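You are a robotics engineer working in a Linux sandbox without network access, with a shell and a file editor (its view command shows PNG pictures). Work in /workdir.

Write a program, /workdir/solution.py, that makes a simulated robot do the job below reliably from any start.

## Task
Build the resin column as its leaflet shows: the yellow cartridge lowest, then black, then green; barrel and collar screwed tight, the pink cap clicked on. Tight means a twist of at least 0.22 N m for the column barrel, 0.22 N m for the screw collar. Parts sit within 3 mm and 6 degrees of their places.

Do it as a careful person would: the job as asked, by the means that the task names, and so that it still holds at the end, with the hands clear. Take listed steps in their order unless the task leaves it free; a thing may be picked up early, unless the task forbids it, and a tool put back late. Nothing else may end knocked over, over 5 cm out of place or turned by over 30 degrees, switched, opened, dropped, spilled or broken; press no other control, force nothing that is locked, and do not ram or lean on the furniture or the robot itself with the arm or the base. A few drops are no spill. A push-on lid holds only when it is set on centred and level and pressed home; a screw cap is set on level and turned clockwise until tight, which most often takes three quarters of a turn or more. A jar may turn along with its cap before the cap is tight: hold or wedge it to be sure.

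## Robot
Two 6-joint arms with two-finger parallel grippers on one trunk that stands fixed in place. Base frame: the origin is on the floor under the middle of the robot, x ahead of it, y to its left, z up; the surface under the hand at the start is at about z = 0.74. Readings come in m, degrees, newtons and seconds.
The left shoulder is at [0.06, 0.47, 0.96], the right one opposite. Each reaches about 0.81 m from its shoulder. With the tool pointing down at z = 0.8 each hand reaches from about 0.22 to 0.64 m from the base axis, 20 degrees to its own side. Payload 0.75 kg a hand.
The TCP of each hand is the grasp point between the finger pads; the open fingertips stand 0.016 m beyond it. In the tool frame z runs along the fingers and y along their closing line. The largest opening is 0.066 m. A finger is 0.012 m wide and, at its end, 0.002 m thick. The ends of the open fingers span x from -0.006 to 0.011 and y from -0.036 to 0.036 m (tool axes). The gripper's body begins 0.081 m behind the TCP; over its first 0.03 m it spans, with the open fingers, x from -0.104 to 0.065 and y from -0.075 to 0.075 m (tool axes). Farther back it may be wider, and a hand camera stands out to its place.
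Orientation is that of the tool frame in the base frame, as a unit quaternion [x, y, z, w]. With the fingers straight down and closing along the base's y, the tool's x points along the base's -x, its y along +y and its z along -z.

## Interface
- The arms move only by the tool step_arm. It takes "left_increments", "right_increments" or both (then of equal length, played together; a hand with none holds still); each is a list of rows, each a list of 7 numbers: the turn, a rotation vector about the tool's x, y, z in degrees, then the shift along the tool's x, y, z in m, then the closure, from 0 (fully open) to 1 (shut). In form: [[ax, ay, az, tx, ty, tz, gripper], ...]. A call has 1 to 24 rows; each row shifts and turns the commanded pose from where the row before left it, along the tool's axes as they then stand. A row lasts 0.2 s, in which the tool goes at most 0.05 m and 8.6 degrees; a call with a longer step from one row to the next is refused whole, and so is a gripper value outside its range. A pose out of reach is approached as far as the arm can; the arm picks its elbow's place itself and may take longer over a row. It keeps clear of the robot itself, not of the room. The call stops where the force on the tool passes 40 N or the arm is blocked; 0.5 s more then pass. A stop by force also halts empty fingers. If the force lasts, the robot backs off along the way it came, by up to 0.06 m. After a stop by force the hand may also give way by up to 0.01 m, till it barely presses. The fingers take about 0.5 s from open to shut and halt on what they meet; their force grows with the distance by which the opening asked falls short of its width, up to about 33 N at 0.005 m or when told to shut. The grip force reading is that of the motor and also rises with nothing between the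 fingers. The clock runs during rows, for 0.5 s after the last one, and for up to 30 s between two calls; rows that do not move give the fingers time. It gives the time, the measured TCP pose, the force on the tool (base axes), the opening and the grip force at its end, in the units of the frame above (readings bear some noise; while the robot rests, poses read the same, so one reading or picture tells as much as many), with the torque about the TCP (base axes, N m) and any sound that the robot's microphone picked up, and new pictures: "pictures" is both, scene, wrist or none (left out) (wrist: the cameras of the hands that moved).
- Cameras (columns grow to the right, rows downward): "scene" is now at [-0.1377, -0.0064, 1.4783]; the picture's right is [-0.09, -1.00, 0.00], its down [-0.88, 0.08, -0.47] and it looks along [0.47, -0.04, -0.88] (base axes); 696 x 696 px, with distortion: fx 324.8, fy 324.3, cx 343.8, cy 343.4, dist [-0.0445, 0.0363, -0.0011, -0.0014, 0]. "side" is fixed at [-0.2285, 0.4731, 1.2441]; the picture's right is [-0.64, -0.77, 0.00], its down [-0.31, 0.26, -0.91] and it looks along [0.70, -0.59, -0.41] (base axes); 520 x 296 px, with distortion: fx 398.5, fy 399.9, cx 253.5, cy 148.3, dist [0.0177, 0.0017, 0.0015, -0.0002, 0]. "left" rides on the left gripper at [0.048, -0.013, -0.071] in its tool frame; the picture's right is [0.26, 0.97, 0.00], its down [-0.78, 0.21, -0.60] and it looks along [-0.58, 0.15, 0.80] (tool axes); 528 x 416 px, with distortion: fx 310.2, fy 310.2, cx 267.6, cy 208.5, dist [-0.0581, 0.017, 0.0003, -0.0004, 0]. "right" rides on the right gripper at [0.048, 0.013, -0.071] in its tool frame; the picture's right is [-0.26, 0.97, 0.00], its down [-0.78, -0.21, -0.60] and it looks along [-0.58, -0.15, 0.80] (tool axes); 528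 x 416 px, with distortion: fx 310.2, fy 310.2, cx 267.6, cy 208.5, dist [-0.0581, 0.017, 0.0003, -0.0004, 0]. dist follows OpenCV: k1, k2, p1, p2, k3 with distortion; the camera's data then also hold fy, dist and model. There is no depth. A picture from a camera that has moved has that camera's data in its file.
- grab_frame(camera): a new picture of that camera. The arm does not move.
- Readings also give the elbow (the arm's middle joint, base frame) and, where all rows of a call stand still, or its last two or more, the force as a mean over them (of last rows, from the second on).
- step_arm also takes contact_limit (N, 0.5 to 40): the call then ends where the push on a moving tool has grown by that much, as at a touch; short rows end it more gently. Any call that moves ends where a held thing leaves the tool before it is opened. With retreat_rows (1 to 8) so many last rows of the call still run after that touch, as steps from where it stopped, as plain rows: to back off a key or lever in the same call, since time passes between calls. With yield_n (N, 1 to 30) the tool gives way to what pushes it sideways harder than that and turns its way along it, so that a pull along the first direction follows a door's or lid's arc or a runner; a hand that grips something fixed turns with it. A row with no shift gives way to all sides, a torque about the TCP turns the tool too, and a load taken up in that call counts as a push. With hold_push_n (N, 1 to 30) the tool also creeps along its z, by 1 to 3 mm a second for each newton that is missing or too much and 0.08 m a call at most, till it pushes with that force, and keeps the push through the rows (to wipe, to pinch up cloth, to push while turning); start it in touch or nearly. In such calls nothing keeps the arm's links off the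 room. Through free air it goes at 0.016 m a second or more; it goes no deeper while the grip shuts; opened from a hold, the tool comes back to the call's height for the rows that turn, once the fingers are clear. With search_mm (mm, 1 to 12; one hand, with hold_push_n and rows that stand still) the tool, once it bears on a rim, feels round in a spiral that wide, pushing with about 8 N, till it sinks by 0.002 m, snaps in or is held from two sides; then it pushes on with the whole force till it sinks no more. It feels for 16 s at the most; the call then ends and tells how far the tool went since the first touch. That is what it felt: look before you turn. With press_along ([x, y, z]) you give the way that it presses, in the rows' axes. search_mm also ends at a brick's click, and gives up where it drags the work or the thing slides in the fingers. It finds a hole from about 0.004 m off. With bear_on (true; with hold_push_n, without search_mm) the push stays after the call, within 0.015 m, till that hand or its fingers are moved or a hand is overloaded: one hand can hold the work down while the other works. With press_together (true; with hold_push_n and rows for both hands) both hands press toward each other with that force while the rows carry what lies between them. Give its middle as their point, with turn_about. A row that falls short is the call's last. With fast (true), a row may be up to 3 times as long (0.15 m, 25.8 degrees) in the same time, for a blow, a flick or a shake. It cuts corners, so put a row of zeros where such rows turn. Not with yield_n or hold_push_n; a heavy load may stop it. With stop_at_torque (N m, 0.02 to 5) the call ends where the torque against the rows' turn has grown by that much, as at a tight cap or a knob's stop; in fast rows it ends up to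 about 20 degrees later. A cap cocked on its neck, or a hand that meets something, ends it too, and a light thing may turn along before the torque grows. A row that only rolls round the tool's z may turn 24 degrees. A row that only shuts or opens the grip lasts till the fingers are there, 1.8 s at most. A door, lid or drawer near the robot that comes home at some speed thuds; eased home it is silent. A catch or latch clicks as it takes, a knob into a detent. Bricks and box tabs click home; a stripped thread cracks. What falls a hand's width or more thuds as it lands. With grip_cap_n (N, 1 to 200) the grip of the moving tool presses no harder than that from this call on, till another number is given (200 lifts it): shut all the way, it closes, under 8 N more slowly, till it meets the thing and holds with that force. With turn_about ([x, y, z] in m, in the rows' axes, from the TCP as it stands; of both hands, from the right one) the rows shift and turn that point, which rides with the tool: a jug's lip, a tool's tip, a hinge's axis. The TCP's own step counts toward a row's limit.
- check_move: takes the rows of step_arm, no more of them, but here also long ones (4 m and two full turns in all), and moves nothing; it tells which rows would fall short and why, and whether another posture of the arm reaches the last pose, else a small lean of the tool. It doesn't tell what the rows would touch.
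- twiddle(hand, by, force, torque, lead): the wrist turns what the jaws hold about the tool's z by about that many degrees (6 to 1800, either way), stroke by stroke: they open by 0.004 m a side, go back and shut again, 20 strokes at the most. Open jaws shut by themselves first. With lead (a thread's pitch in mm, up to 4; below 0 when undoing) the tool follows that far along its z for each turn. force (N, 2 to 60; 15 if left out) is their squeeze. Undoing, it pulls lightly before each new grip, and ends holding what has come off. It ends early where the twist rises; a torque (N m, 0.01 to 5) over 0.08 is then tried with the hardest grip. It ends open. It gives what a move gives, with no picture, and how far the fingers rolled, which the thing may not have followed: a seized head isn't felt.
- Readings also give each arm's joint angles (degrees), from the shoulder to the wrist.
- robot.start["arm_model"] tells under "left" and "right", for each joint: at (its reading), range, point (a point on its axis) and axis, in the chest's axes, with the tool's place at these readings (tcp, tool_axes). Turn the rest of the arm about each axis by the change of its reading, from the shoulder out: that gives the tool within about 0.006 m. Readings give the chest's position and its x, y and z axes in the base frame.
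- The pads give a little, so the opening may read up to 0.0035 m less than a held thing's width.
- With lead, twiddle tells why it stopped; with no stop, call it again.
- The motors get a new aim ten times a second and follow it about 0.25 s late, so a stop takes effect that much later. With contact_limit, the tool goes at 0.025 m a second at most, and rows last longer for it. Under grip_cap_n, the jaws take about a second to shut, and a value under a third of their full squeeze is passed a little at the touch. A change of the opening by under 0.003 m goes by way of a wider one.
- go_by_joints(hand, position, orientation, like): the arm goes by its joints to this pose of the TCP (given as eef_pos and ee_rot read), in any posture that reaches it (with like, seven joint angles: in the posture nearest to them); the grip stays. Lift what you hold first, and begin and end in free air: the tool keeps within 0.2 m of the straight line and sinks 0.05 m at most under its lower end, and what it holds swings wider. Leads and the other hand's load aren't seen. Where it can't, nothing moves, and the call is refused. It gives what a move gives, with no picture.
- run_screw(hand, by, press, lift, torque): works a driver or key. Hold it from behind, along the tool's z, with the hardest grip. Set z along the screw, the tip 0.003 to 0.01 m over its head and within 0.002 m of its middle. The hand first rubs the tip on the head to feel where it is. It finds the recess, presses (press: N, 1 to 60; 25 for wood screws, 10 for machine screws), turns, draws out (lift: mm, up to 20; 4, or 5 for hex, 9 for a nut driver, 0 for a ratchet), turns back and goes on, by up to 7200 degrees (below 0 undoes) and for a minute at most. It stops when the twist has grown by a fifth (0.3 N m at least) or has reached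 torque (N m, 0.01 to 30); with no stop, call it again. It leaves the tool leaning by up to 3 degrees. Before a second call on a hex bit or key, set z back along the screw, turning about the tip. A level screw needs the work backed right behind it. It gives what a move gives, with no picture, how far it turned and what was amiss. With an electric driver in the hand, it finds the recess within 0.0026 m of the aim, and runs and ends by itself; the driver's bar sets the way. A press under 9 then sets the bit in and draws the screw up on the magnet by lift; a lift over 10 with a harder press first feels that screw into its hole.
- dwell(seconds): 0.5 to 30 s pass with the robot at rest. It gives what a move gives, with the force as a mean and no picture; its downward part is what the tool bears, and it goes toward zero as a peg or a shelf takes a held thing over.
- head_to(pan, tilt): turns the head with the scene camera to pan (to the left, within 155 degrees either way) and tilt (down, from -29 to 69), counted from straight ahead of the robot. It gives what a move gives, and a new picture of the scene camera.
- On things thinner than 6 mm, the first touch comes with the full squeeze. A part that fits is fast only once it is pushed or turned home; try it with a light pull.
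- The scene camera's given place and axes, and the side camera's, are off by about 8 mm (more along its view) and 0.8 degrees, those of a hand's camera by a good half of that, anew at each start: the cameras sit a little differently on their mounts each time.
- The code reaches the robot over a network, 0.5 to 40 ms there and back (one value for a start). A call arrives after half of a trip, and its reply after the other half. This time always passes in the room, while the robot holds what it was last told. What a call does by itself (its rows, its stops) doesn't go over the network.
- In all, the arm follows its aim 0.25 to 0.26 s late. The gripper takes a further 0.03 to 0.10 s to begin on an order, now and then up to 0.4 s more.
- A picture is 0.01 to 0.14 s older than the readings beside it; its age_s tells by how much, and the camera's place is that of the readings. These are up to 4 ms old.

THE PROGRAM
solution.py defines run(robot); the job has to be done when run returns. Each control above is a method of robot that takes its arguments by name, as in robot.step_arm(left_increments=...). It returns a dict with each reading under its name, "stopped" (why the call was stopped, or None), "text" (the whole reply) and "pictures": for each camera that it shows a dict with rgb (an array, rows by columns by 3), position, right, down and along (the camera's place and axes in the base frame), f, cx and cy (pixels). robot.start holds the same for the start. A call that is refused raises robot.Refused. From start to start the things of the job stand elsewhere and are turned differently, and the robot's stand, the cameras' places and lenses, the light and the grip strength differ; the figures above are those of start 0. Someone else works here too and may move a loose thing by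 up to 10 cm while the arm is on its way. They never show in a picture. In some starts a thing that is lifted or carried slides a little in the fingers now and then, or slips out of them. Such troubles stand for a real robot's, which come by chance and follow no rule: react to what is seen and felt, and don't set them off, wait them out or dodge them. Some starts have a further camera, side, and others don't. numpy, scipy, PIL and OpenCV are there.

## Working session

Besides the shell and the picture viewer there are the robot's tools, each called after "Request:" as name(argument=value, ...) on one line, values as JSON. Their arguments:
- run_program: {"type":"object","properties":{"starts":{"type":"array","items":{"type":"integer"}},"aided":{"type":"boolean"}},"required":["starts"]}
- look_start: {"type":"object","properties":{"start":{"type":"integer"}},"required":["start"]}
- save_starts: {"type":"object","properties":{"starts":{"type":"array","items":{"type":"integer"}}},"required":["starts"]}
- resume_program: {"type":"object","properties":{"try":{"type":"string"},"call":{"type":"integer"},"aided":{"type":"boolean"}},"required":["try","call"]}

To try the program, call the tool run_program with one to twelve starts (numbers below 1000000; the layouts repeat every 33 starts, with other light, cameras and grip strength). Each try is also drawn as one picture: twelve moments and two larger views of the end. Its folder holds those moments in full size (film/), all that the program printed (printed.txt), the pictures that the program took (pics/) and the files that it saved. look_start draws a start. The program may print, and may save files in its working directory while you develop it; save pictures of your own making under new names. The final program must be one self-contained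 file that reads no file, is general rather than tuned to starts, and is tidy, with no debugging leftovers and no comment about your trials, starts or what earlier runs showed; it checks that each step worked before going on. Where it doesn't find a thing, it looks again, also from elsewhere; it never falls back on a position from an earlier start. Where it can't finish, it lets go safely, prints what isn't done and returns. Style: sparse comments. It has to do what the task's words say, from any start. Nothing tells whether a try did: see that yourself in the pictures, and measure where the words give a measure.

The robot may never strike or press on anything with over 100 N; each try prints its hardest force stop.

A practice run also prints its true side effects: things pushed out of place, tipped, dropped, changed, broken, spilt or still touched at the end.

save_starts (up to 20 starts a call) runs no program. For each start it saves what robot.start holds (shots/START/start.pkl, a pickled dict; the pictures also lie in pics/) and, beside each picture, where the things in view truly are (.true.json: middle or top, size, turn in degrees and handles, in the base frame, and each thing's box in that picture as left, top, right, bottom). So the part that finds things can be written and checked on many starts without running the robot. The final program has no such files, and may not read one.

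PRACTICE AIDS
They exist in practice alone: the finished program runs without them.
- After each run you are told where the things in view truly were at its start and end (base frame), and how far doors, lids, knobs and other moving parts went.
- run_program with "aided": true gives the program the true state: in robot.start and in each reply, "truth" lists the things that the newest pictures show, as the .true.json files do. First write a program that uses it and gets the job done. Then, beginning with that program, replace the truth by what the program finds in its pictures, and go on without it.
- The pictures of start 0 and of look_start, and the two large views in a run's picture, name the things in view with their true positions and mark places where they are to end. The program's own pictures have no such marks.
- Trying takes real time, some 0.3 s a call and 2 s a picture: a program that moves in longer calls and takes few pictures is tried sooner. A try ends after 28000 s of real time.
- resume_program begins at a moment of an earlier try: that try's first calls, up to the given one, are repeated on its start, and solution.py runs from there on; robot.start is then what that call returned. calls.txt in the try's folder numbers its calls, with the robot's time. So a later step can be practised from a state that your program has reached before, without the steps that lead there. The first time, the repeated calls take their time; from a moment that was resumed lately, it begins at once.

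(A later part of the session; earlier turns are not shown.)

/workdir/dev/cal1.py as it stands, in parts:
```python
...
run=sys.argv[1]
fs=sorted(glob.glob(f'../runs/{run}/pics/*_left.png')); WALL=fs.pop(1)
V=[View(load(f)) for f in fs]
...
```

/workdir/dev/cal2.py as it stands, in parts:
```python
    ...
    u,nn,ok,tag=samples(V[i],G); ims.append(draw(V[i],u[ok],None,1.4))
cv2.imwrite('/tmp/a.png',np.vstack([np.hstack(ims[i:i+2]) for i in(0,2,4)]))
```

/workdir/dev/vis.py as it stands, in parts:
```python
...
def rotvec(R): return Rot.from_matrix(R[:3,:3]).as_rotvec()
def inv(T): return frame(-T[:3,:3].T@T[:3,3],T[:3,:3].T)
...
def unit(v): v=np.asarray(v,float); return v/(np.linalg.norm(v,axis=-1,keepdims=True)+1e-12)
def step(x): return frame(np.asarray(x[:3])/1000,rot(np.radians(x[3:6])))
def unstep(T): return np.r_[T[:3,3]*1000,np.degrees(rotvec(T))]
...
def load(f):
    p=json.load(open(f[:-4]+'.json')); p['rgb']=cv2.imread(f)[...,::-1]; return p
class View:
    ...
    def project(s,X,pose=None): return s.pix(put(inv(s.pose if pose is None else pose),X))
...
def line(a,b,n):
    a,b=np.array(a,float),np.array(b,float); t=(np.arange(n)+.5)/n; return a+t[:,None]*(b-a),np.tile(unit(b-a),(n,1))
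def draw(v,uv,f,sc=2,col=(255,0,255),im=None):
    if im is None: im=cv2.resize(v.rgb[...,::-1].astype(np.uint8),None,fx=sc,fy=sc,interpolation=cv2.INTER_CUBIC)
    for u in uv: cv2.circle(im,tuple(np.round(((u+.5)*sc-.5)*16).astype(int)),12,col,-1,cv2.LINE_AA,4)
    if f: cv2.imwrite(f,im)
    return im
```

```bash
cd /workdir/dev; cat > fing.py <<'E'
from vis import *
M0=step([48,-13,-71,-31.149,-23.95,72.407])
Mk=step([47.878,-12.763,-70.782,-31.149,-23.95,72.407])
kin={'007_start2':[0.597,0.714,10.103,0.005,0.086,-0.852],'007_start35':[2.686,-4.744,5.949,0.41,1.085,-1.412],'008_start9':[-1.477,-0.67,8.277,0.028,0.714,-0.29],'008_start30':[-2.427,1.839,2.43,-0.557,-0.393,0.065],'008_start12':[-1.313,0.213,-0.067,-0.483,-0.712,0.479],'008_start42':[1.091,1.962,-5.967,-0.432,1.064,-1.766]}
D=[]
for k,run in enumerate(kin):
    fs=sorted(glob.glob(f'../runs/{run}/pics/*_left.png'))[1:]
    op=[float(l.split()[-2]) for l in open(f'../runs/{run}/printed.txt').read().split('\n')[1:5 if '007' in run else 2]]
    for f,w in zip(fs,op): D.append((k,View(load(f)),w))
print([(k,w) for k,v,w in D])
names=['xf','sf','zt','xn','yn','sx','sy','dw','ky','yt']; G0=np.array([-6,0,16,6,1,0.4,0.35,0,0,0.])
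def edges(G,w):
    xf,sf,zt,xn,yn,sx,sy,dw,ky,yt=G; L=[]
    for s in(-1,1):
        y=w*500+dw
        L+=[line([xf+2*sf,s*(y+2*ky),zt-2],[xf+45*sf,s*(y+45*ky),zt-45],25),line([xf+1.5,s*(y+yt),zt],[xn-1.5,s*(y+yt),zt],8),line([xn+2*sx,s*(y+yn+2*sy),zt-2],[xn+32*sx,s*(y+yn+32*sy),zt-32],25)]
    return np.concatenate([l[0] for l in L])/1000,np.concatenate([l[1] for l in L]),np.concatenate([[i%3]*len(l[0]) for i,l in enumerate(L)])
x=np.r_[G0,np.zeros(7*len(kin))]; K=list(kin.values())
def mount(x,k): d=x[10+7*k:17+7*k]; return step([0,0,0,0,0,d[6]])@Mk@step(K[k])@step(d[:6])
for span in(40,20,10,5,3,2):
    O=[]
    for k,v,w in D:
        P,T,tag=edges(x[:10],w); v.pose=mount(x,k); u=v.project(P); t=unit(v.project(P+T*1e-4)-u); n=np.c_[-t[:,1],t[:,0]]
        ok=(u>6).all(1)&(u[:,0]<v.w-7)&(u[:,1]<v.h-7)
        if w<0.02: ok&=tag==2
        d,s=v.edges(u,n,span); ok&=s>25
        if span>15: ok&=tag!=1
        O.append((ok,n[ok],(u+d[:,None]*n)[ok],tag[ok]))
    def res(x,pr=True):
        r=[((v.project(edges(x[:10],w)[0][ok],mount(x,k))-e)*n).sum(1)/0.3 for (k,v,w),(ok,n,e,tag) in zip(D,O)]
        return np.concatenate(r+([(x[:10]-G0)/[1,.1,2,2,1,.2,.2,.3,.02,.3],(x[10:].reshape(-1,7)/[.3,.3,.3,.1,.1,.1,2]).ravel()*3] if pr else []))
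    x=least_squares(res,x,loss='soft_l1',f_scale=max(1,span/3)).x
    r=res(x,False)*.3; tg=np.concatenate([o[3] for o in O])
    print(span,dict(zip(names,np.round(x[:10],3).tolist())),[np.median(abs(r[tg==i])).round(2) for i in range(3) if (tg==i).any()])
print(x[10:].reshape(-1,7))
for k in range(6): print(unstep(inv(M0)@mount(x,k)))
ims=[]
for k,v,w in D[:4]:
    v.pose=mount(x,k); ims.append(draw(v,v.project(edges(x[:10],w)[0]),None,1.2))
cv2.imwrite('/tmp/a.png',np.vstack([np.hstack(ims[i:i+2]) for i in(0,2)]))
E
python3 fing.py
cat > a3.py <<'E'
from vis import *; from kin import *
def jac(h,q):
    p,R=fk(h,q); J=np.zeros((6,6))
    for k in range(6):
        p2,R2=fk(h,q+np.eye(6)[k]*1e-6); J[:3,k]=(p2-p)/1e-6; J[3:,k]=rotvec(R2@R.T)/1e-6
    return J
for run in['006_start2','005_start2','008_start9','008_start30','008_start12']:
    L=pickle.load(open(f'../runs/{run}/log.pkl','rb')); h='left'; E=[];Tq=[];DQ=[];q0=None
    for r in L[1:]:
        q=ik(h,np.array(r[h+'_eef_pos']),Rot.from_quat(r[h+'_ee_rot']).as_matrix()); qc=ik(h,r['cmd'][h][0],Rot.from_quat(r['cmd'][h][1]).as_matrix())
        if abs(q[4])<0.4: continue
        E.append(qc-q); Tq.append(jac(h,q).T@np.r_[r[h+'_force'],r[h+'_wrist_torque']]); DQ.append(q-q0 if q0 is not None else 0*q); q0=q
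    E,Tq,DQ=map(np.array,(E,Tq,DQ)); print(run)
    for k in range(6):
        a,b=np.polyfit(E[:,k],Tq[:,k],1); up=DQ[:,k]>0.02; dn=DQ[:,k]<-0.02
        f=lambda A,m:np.median(A[m,k]) if m.any() else np.nan
        print('  j%d kp %.0f resid %.2f | lead up %.2f dn %.2f half %.2f sd %.2f| torque up %.2f dn %.2f'%(k,a,np.std(Tq[:,k]-a*E[:,k]-b),np.degrees(f(E,up)),np.degrees(f(E,dn)),np.degrees(f(E,up)-f(E,dn))/2,np.degrees(np.std(E[up,k])) if up.any() else 0,f(Tq,up),f(Tq,dn)))
E
python3 a3.py
```

```text
[(0, 0.0663), (0, 0.046), (0, 0.0258), (0, 0.006), (1, 0.0659), (1, 0.046), (1, 0.0262), (1, 0.0059), (2, 0.066), (3, 0.0662), (4, 0.0661), (5, 0.066)]
40 {'xf': -2.585, 'sf': -0.276, 'zt': 17.232, 'xn': 8.087, 'yn': 1.735, 'sx': 0.197, 'sy': 0.536, 'dw': 0.333, 'ky': 0.072, 'yt': -0.0} [np.float64(0.16), np.float64(0.22)]
20 {'xf': -1.928, 'sf': -0.349, 'zt': 15.987, 'xn': 8.339, 'yn': 1.977, 'sx': 0.206, 'sy': 0.409, 'dw': 0.113, 'ky': 0.095, 'yt': 0.0} [np.float64(0.14), np.float64(0.1)]
10 {'xf': -1.663, 'sf': -0.355, 'zt': 16.624, 'xn': 8.203, 'yn': 1.823, 'sx': 0.202, 'sy': 0.433, 'dw': 0.036, 'ky': 0.097, 'yt': 0.025} [np.float64(0.12), np.float64(0.14), np.float64(0.09)]
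5 {'xf': -1.637, 'sf': -0.355, 'zt': 16.634, 'xn': 8.201, 'yn': 1.811, 'sx': 0.202, 'sy': 0.434, 'dw': 0.025, 'ky': 0.097, 'yt': 0.043} [np.float64(0.12), np.float64(0.12), np.float64(0.09)]
3 {'xf': -1.654, 'sf': -0.354, 'zt': 16.648, 'xn': 8.182, 'yn': 1.801, 'sx': 0.202, 'sy': 0.433, 'dw': 0.026, 'ky': 0.097, 'yt': 0.049} [np.float64(0.11), np.float64(0.11), np.float64(0.09)]
2 {'xf': -1.654, 'sf': -0.354, 'zt': 16.645, 'xn': 8.182, 'yn': 1.802, 'sx': 0.202, 'sy': 0.433, 'dw': 0.025, 'ky': 0.097, 'yt': 0.048} [np.float64(0.11), np.float64(0.12), np.float64(0.09)]
[[-0.049 -0.172  0.308 -0.017  0.081  0.062  0.778]
 [-0.085 -0.14   0.331  0.01   0.019  0.029  1.611]
 [ 0.078  0.748 -0.539 -0.032 -0.002 -0.007  0.537]
 [ 0.261 -1.636  0.294 -0.005  0.007 -0.006 -0.264]
 [-0.792  0.142 -0.162  0.023  0.008  0.018 -1.374]
 [ 0.045  0.355 -0.347 -0.011 -0.001 -0.004  1.49 ]]
[ 1.326  0.565 10.699 -0.009 -0.297 -0.166]
[ 4.198 -4.797  6.617  0.42   0.148 -0.087]
[-0.784  0.082  8.012 -0.006  0.392  0.134]
[-2.188  0.228  3.03  -0.562 -0.227 -0.153]
[-3.09   0.413  0.081 -0.463  0.12  -0.602]
[ 2.677  2.362 -6.009 -0.441  0.17  -0.577]
006_start2
  j0 kp -38 resid 0.28 | lead up nan dn nan half nan sd 0.00| torque up nan dn nan
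  j1 kp -41 resid 0.66 | lead up 0.46 dn -1.10 half 0.78 sd 0.08| torque up -0.16 dn 0.23
  j2 kp -191 resid 0.57 | lead up 0.44 dn -1.06 half 0.75 sd 0.06| torque up -1.30 dn 2.15
  j3 kp -3 resid 0.06 | lead up nan dn nan half nan sd 0.00| torque up nan dn nan
  j4 kp 127 resid 0.59 | lead up 0.43 dn -0.24 half 0.34 sd 0.00| torque up 1.08 dn -0.55
  j5 kp 3 resid 0.04 | lead up nan dn nan half nan sd 0.00| torque up nan dn nan
005_start2
  j0 kp -64 resid 0.41 | lead up -0.03 dn -0.15 half 0.06 sd 0.11| torque up -0.07 dn 0.37
  j1 kp -7 resid 0.86 | lead up 0.47 dn -1.05 half 0.76 sd 0.34| torque up 0.79 dn 0.37
  j2 kp -114 resid 1.24 | lead up 0.51 dn -0.78 half 0.64 sd 0.50| torque up -1.76 dn 2.27
  j3 kp -4 resid 0.11 | lead up 0.18 dn -0.42 half 0.30 sd 0.65| torque up 0.01 dn -0.02
  j4 kp 18 resid 1.26 | lead up 0.27 dn -0.41 half 0.34 sd 0.35| torque up 0.08 dn -0.84
  j5 kp 3 resid 0.03 | lead up 0.14 dn -0.13 half 0.13 sd 0.33| torque up 0.02 dn -0.05
008_start9
  j0 kp -12 resid 0.35 | lead up 0.12 dn -0.05 half 0.09 sd 0.13| torque up -0.28 dn -0.04
  j1 kp -25 resid 0.67 | lead up 0.02 dn -1.55 half 0.78 sd 0.36| torque up 0.47 dn 0.31
  j2 kp -118 resid 1.36 | lead up 0.57 dn -0.12 half 0.35 sd 0.32| torque up -1.88 dn 2.05
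  j3 kp 0 resid 0.09 | lead up -0.69 dn -1.17 half 0.24 sd 0.40| torque up -0.04 dn 0.04
  j4 kp 57 resid 1.04 | lead up 0.00 dn -0.42 half 0.21 sd 0.45| torque up 1.20 dn -1.16
  j5 kp 1 resid 0.03 | lead up 0.98 dn 0.36 half 0.31 sd 0.43| torque up 0.01 dn -0.02
008_start30
  j0 kp 23 resid 0.29 | lead up 0.29 dn -0.08 half 0.19 sd 0.20| torque up -0.05 dn 0.05
  j1 kp -6 resid 0.65 | lead up 0.33 dn -1.15 half 0.74 sd 0.27| torque up 0.60 dn 0.16
  j2 kp -153 resid 1.11 | lead up 0.59 dn -0.53 half 0.56 sd 0.33| torque up -2.21 dn 2.42
  j3 kp 2 resid 0.12 | lead up -0.01 dn -0.43 half 0.21 sd 0.51| torque up -0.04 dn 0.04
  j4 kp 85 resid 0.96 | lead up 0.22 dn -0.30 half 0.26 sd 0.30| torque up 1.29 dn -1.05
  j5 kp 1 resid 0.03 | lead up 0.94 dn 0.12 half 0.41 sd 0.42| torque up 0.01 dn -0.02
008_start12
  j0 kp -7 resid 0.32 | lead up 0.19 dn 0.06 half 0.07 sd 0.20| torque up -0.10 dn 0.09
  j1 kp -15 resid 0.59 | lead up 0.29 dn -1.40 half 0.85 sd 0.23| torque up 0.58 dn 0.29
  j2 kp -195 resid 0.91 | lead up 0.63 dn -0.31 half 0.47 sd 0.37| torque up -1.83 dn 2.32
  j3 kp 3 resid 0.14 | lead up -0.85 dn -0.96 half 0.06 sd 0.38| torque up -0.02 dn -0.01
  j4 kp 117 resid 0.99 | lead up 0.03 dn -0.46 half 0.25 sd 0.18| torque up 1.41 dn -1.15
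  j5 kp 2 resid 0.03 | lead up 0.80 dn 0.42 half 0.19 sd 0.39| torque up 0.02 dn -0.02
```

View /tmp/a.png

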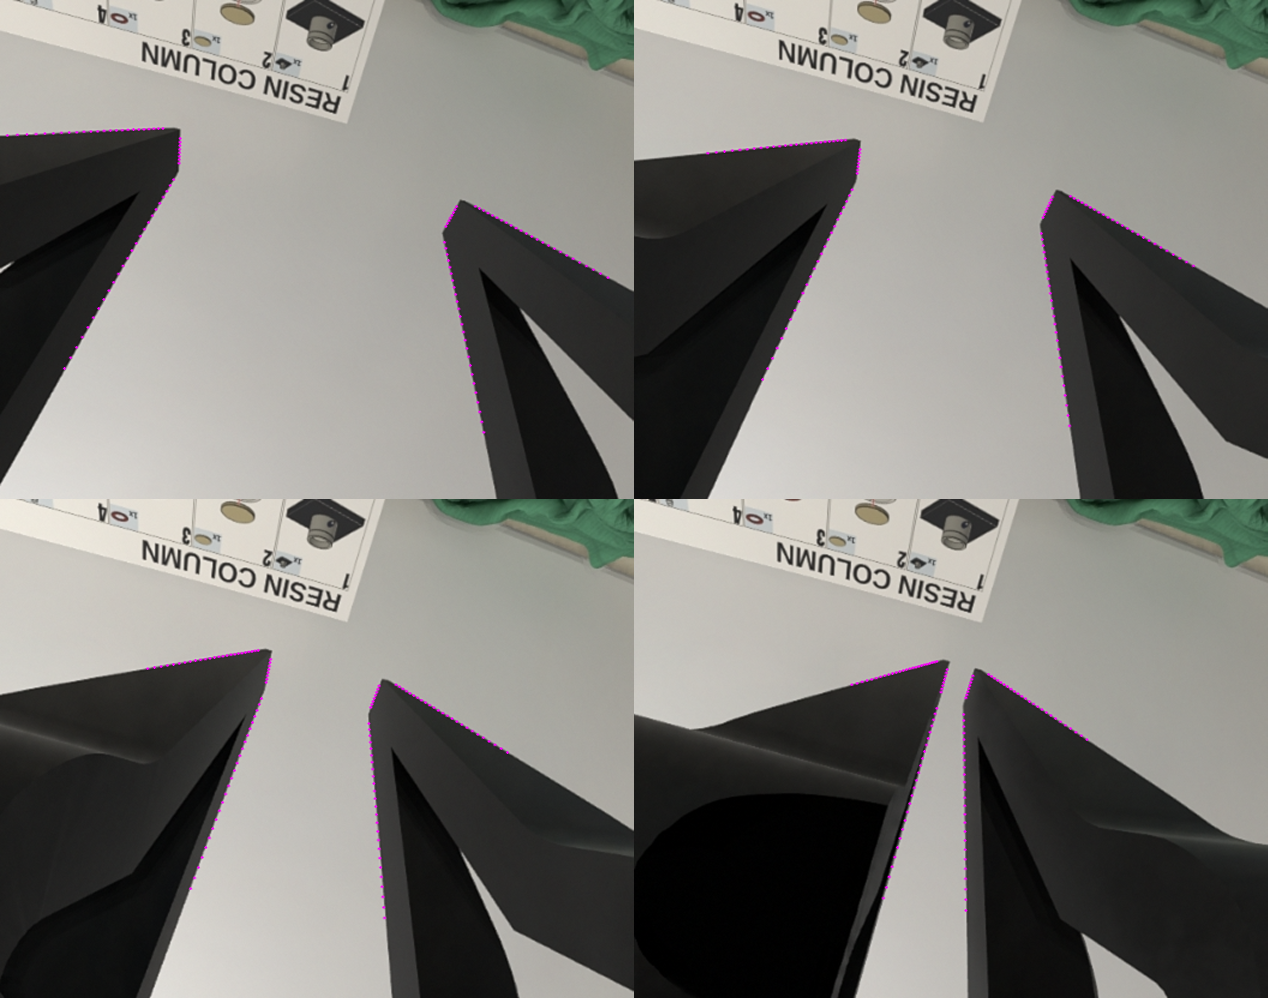

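```bash
cd /workdir; ls; ls dev runs; wc -l dev/*.py; cat dev/lib0.py; cat dev/kin.py; cat dev/vis.py
```

```text
dev
pics
runs
shots
solution.py
start0
summ.py
dev:
a2.py
a3.py
boxpnp.py
cal1.py
cal2.py
cal3.py
cam.py
crop.py
e1.py
e2.py
e3.py
e4.py
fing.py
kin.py
lib0.py
mont.py
t1.py
v1.py
vis.py

runs:
003_start0
004_start28
005_start2
006_start2
007_start2
007_start35
008_start12
008_start30
008_start42
008_start9
    8 dev/a2.py
   17 dev/a3.py
   23 dev/boxpnp.py
   35 dev/cal1.py
  104 dev/cal2.py
   22 dev/cal3.py
   12 dev/cam.py
   11 dev/crop.py
   24 dev/e1.py
   18 dev/e2.py
   30 dev/e3.py
   20 dev/e4.py
   40 dev/fing.py
   20 dev/kin.py
   38 dev/lib0.py
   15 dev/mont.py
   10 dev/t1.py
   14 dev/v1.py
   67 dev/vis.py
  528 total
import numpy as np, pickle
from scipy.spatial.transform import Rotation as Rot
np.set_printoptions(precision=4,suppress=True,linewidth=200)
SH={'left':np.array([0.06,0.47,0.96]),'right':np.array([0.06,-0.47,0.96])}
D=Rot.from_quat([0,1,0,0])
def pose(r,h): return np.array(r[h+'_eef_pos']), Rot.from_quat(r[h+'_ee_rot'])
def ori(az,tilt,roll=0):
    # fingers lean towards azimuth az by tilt; camera below/behind for roll 0
    return Rot.from_euler('z',az,degrees=True)*Rot.from_euler('y',-tilt,degrees=True)*D*Rot.from_euler('z',roll,degrees=True)
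def rows_to(p0,R0,p1,R1,g,step=0.03,ang=7):
    d=p1-p0; rv=(R0.inv()*R1).as_rotvec()
    n=int(max(1,np.ceil(np.linalg.norm(d)/step),np.ceil(np.degrees(np.linalg.norm(rv))/ang)))
    rows=[];R=R0
    for i in range(n):
        rows.append([float(v) for v in list(np.degrees(rv/n))+list(R.inv().apply(d/n))+[g]]); R=R*Rot.from_rotvec(rv/n)
    return rows
def reach(h,p,R): return np.linalg.norm(np.array(p)-0.2*R.apply([0,0,1])-SH[h])
class Bot:
    def __init__(s,robot):
        s.robot=robot; s.r=robot.start; s.cmd={h:pose(s.r,h) for h in SH}; s.g={h:0 for h in SH}; s.log=[]
        s.T={t['name']:t for t in s.r.get('truth') or []}
    def note(s,r,tag=''):
        s.r=r
        for t in r.get('truth') or []: s.T[t['name']]=t
        s.log.append(dict(r,tag=tag,cmd={h:(c[0],c[1].as_quat()) for h,c in s.cmd.items()}))
    def go(s,h,p,R=None,g=None,pics='wrist',step=0.03,ang=7,hold=0,**kw):
        p=np.array(p,float); R=s.cmd[h][1] if R is None else R
        if g is not None: s.g[h]=g
        if reach(h,p,R)>0.597: print('SKIP out of reach',h,p,reach(h,p,R)); return
        rows=rows_to(*s.cmd[h],p,R,s.g[h],step,ang)+[[0,0,0,0,0,0,s.g[h]]]*hold
        for i in range(0,len(rows),24):
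            r=s.robot.step_arm(**{h+'_increments':rows[i:i+24]},pictures=pics if i+24>=len(rows) else 'none',**kw)
        s.cmd[h]=(p,R); s.note(r,h)
        q,Q=pose(r,h)
        print(len(s.log),h,p,'reach %.3f'%reach(h,p,R),'err',np.round((q-p)*1000,1),np.round(np.degrees((Q*R.inv()).as_rotvec()),2),r[h+'_force'],r[h+'_opening'],r['stopped'])
        return r
    def save(s):
        pickle.dump(s.log,open('log.pkl','wb'))
import numpy as np
from scipy.spatial.transform import Rotation as Rot
SH={'left':np.array([0.06,0.47,0.96]),'right':np.array([0.06,-0.47,0.96])}
L1,L2,L3=0.3059,0.300,0.1997
def Rx(a): c,s=np.cos(a),np.sin(a); return np.array([[1,0,0],[0,c,-s],[0,s,c]])
def Ry(a): c,s=np.cos(a),np.sin(a); return np.array([[c,0,s],[0,1,0],[-s,0,c]])
def Rz(a): c,s=np.cos(a),np.sin(a); return np.array([[c,-s,0],[s,c,0],[0,0,1]])
T0=np.array([[0,0,1],[0,1,0],[-1,0,0.]])   # tool axes in the last link (x forward)
def fk(h,q):
    R=Rz(q[0])@Ry(q[1]); p=SH[h]+R[:,2]*L1
    R=R@Ry(q[2]-np.pi/2); p=p+R[:,0]*L2
    R=R@Rx(q[3])@Ry(q[4]); p=p+R[:,0]*L3
    return p,R@Rx(q[5])@T0
def ik(h,p,R):
    w=p-L3*R[:,2]-SH[h]; d=np.linalg.norm(w)
    q0=np.arctan2(w[1],w[0]); e=np.arccos(np.clip((d*d-L1*L1-L2*L2)/(2*L1*L2),-1,1))
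    q1=np.arctan2(np.hypot(w[0],w[1]),w[2])-np.arctan2(L2*np.sin(e),L1+L2*np.cos(e))
    M=(Rz(q0)@Ry(q1+e-np.pi/2)).T@R@T0.T
    q4=np.arccos(np.clip(M[0,0],-1,1)); q3=np.arctan2(M[1,0],-M[2,0]); q5=np.arctan2(M[0,1],M[0,2])
    return np.array([q0,q1,e,q3,q4,q5])
import numpy as np, cv2, json, pickle, glob
from scipy.spatial.transform import Rotation as Rot
from scipy.optimize import least_squares
np.set_printoptions(precision=3,suppress=True,linewidth=200)
def frame(p=(0,0,0),R=np.eye(3)):
    T=np.eye(4); T[:3,:3]=R; T[:3,3]=p; return T
def rot(v): return cv2.Rodrigues(np.asarray(v,float))[0]
def rotvec(R): return Rot.from_matrix(R[:3,:3]).as_rotvec()
def inv(T): return frame(-T[:3,:3].T@T[:3,3],T[:3,:3].T)
def put(T,X): return X@T[:3,:3].T+T[:3,3]
def unit(v): v=np.asarray(v,float); return v/(np.linalg.norm(v,axis=-1,keepdims=True)+1e-12)
def step(x): return frame(np.asarray(x[:3])/1000,rot(np.radians(x[3:6])))
def unstep(T): return np.r_[T[:3,3]*1000,np.degrees(rotvec(T))]
def ortho(R): u,_,v=np.linalg.svd(R); return u@v
def load(f):
    p=json.load(open(f[:-4]+'.json')); p['rgb']=cv2.imread(f)[...,::-1]; return p
class View:
    def __init__(s,p):
        s.p=p; s.rgb=np.ascontiguousarray(p['rgb']).astype(np.float32)
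        s.read=frame(p['position'],ortho(np.array([p['right'],p['down'],p['along']],float).T)); s.pose=s.read.copy()
        s.h,s.w=s.rgb.shape[:2]
    def pix(s,Y):
        p=s.p; x=Y[...,0]/Y[...,2]; y=Y[...,1]/Y[...,2]
        k1,k2,p1,p2,k3=p['dist']; r2=x*x+y*y; k=1+k1*r2+k2*r2*r2
        return np.stack([p['f']*(x*k+2*p1*x*y+p2*(r2+2*x*x))+p['cx'],p['fy']*(y*k+p1*(r2+2*y*y)+2*p2*x*y)+p['cy']],-1)
    def project(s,X,pose=None): return s.pix(put(inv(s.pose if pose is None else pose),X))
    def rays(s,uv):
        p=s.p; K=np.array([[p['f'],0,p['cx']],[0,p['fy'],p['cy']],[0,0,1]])
        xy=cv2.undistortPoints(np.asarray(uv,float).reshape(-1,1,2),K,np.array(p['dist'],float)).reshape(-1,2)
        return np.c_[xy,np.ones(len(xy))]
    def profile(s,uv,n,span):
        k=np.arange(-span-2,span+2.01,0.5); t=np.c_[-n[:,1],n[:,0]]
        o=0
        for a in(-1.2,0,1.2):
            m=(uv[:,None]+k[None,:,None]*n[:,None]+a*t[:,None]).astype(np.float32)
            o=o+cv2.remap(s.rgb,m[...,0],m[...,1],cv2.INTER_LINEAR,borderMode=cv2.BORDER_REPLICATE)/3
        g=(o[:,4:]-o[:,:-4])*0.5+(o[:,3:-1]-o[:,1:-3])*0.5
        return k[2:-2],np.sqrt((g*g).mean(2))
    def edges(s,uv,n,span):
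        k,g=s.profile(uv,n,span)
        pk=(g[:,1:-1]>=g[:,:-2])&(g[:,1:-1]>g[:,2:])
        sc=np.where(pk,np.sqrt(g[:,1:-1])*np.exp(-0.5*(k[1:-1]/span)**2*2),0)*(abs(k[1:-1])<=span)
        i=sc.argmax(1)+1; r=np.arange(len(uv)); a,b,c=g[r,i-1],g[r,i],g[r,i+1]
        d=k[i]+0.25*(a-c)/np.minimum(a-2*b+c,-1e-6)
        return d,np.where(sc.max(1)>0,b,0)
def hidden(X,eye,solids,eps=0.00035):
    # X, eye in the body's frame; solids: (r_in, r_out, z0, z1)
    d=eye-X; out=np.zeros(len(X),bool); dz=np.where(abs(d[:,2])<1e-9,1e-9,d[:,2]); a=(d[:,:2]**2).sum(1)+1e-12; b=(X[:,:2]*d[:,:2]).sum(1); c=(X[:,:2]**2).sum(1)
    for ri,ro,z0,z1 in solids:
        ta,tb=(z0+eps-X[:,2])/dz,(z1-eps-X[:,2])/dz
        t0,t1=np.maximum(np.minimum(ta,tb),0),np.minimum(np.maximum(ta,tb),1)
        r2=lambda t:a*t*t+2*b*t+c
        out|=(t1>t0)&(r2(np.clip(-b/a,t0,t1))<(ro-eps)**2)&(np.maximum(r2(t0),r2(t1))>((ri+eps)**2 if ri else -1))
    return out
def circle(r,z,n):
    a=np.arange(n)*2*np.pi/n; return np.c_[r*np.cos(a),r*np.sin(a),z+0*a],np.c_[-np.sin(a),np.cos(a),0*a]
def flank(r,z0,z1,eye,n):
    a0=np.arctan2(eye[1],eye[0]); da=np.arccos(min(1,r/np.hypot(*eye[:2])))
    z=z0+(z1-z0)*(np.arange(n)+.5)/n
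    P=np.concatenate([np.c_[r*np.cos(a)+0*z,r*np.sin(a)+0*z,z] for a in(a0-da,a0+da)]); return P,np.tile([0,0,1.],(2*n,1))
def line(a,b,n):
    a,b=np.array(a,float),np.array(b,float); t=(np.arange(n)+.5)/n; return a+t[:,None]*(b-a),np.tile(unit(b-a),(n,1))
def draw(v,uv,f,sc=2,col=(255,0,255),im=None):
    if im is None: im=cv2.resize(v.rgb[...,::-1].astype(np.uint8),None,fx=sc,fy=sc,interpolation=cv2.INTER_CUBIC)
    for u in uv: cv2.circle(im,tuple(np.round(((u+.5)*sc-.5)*16).astype(int)),12,col,-1,cv2.LINE_AA,4)
    if f: cv2.imwrite(f,im)
    return im
```

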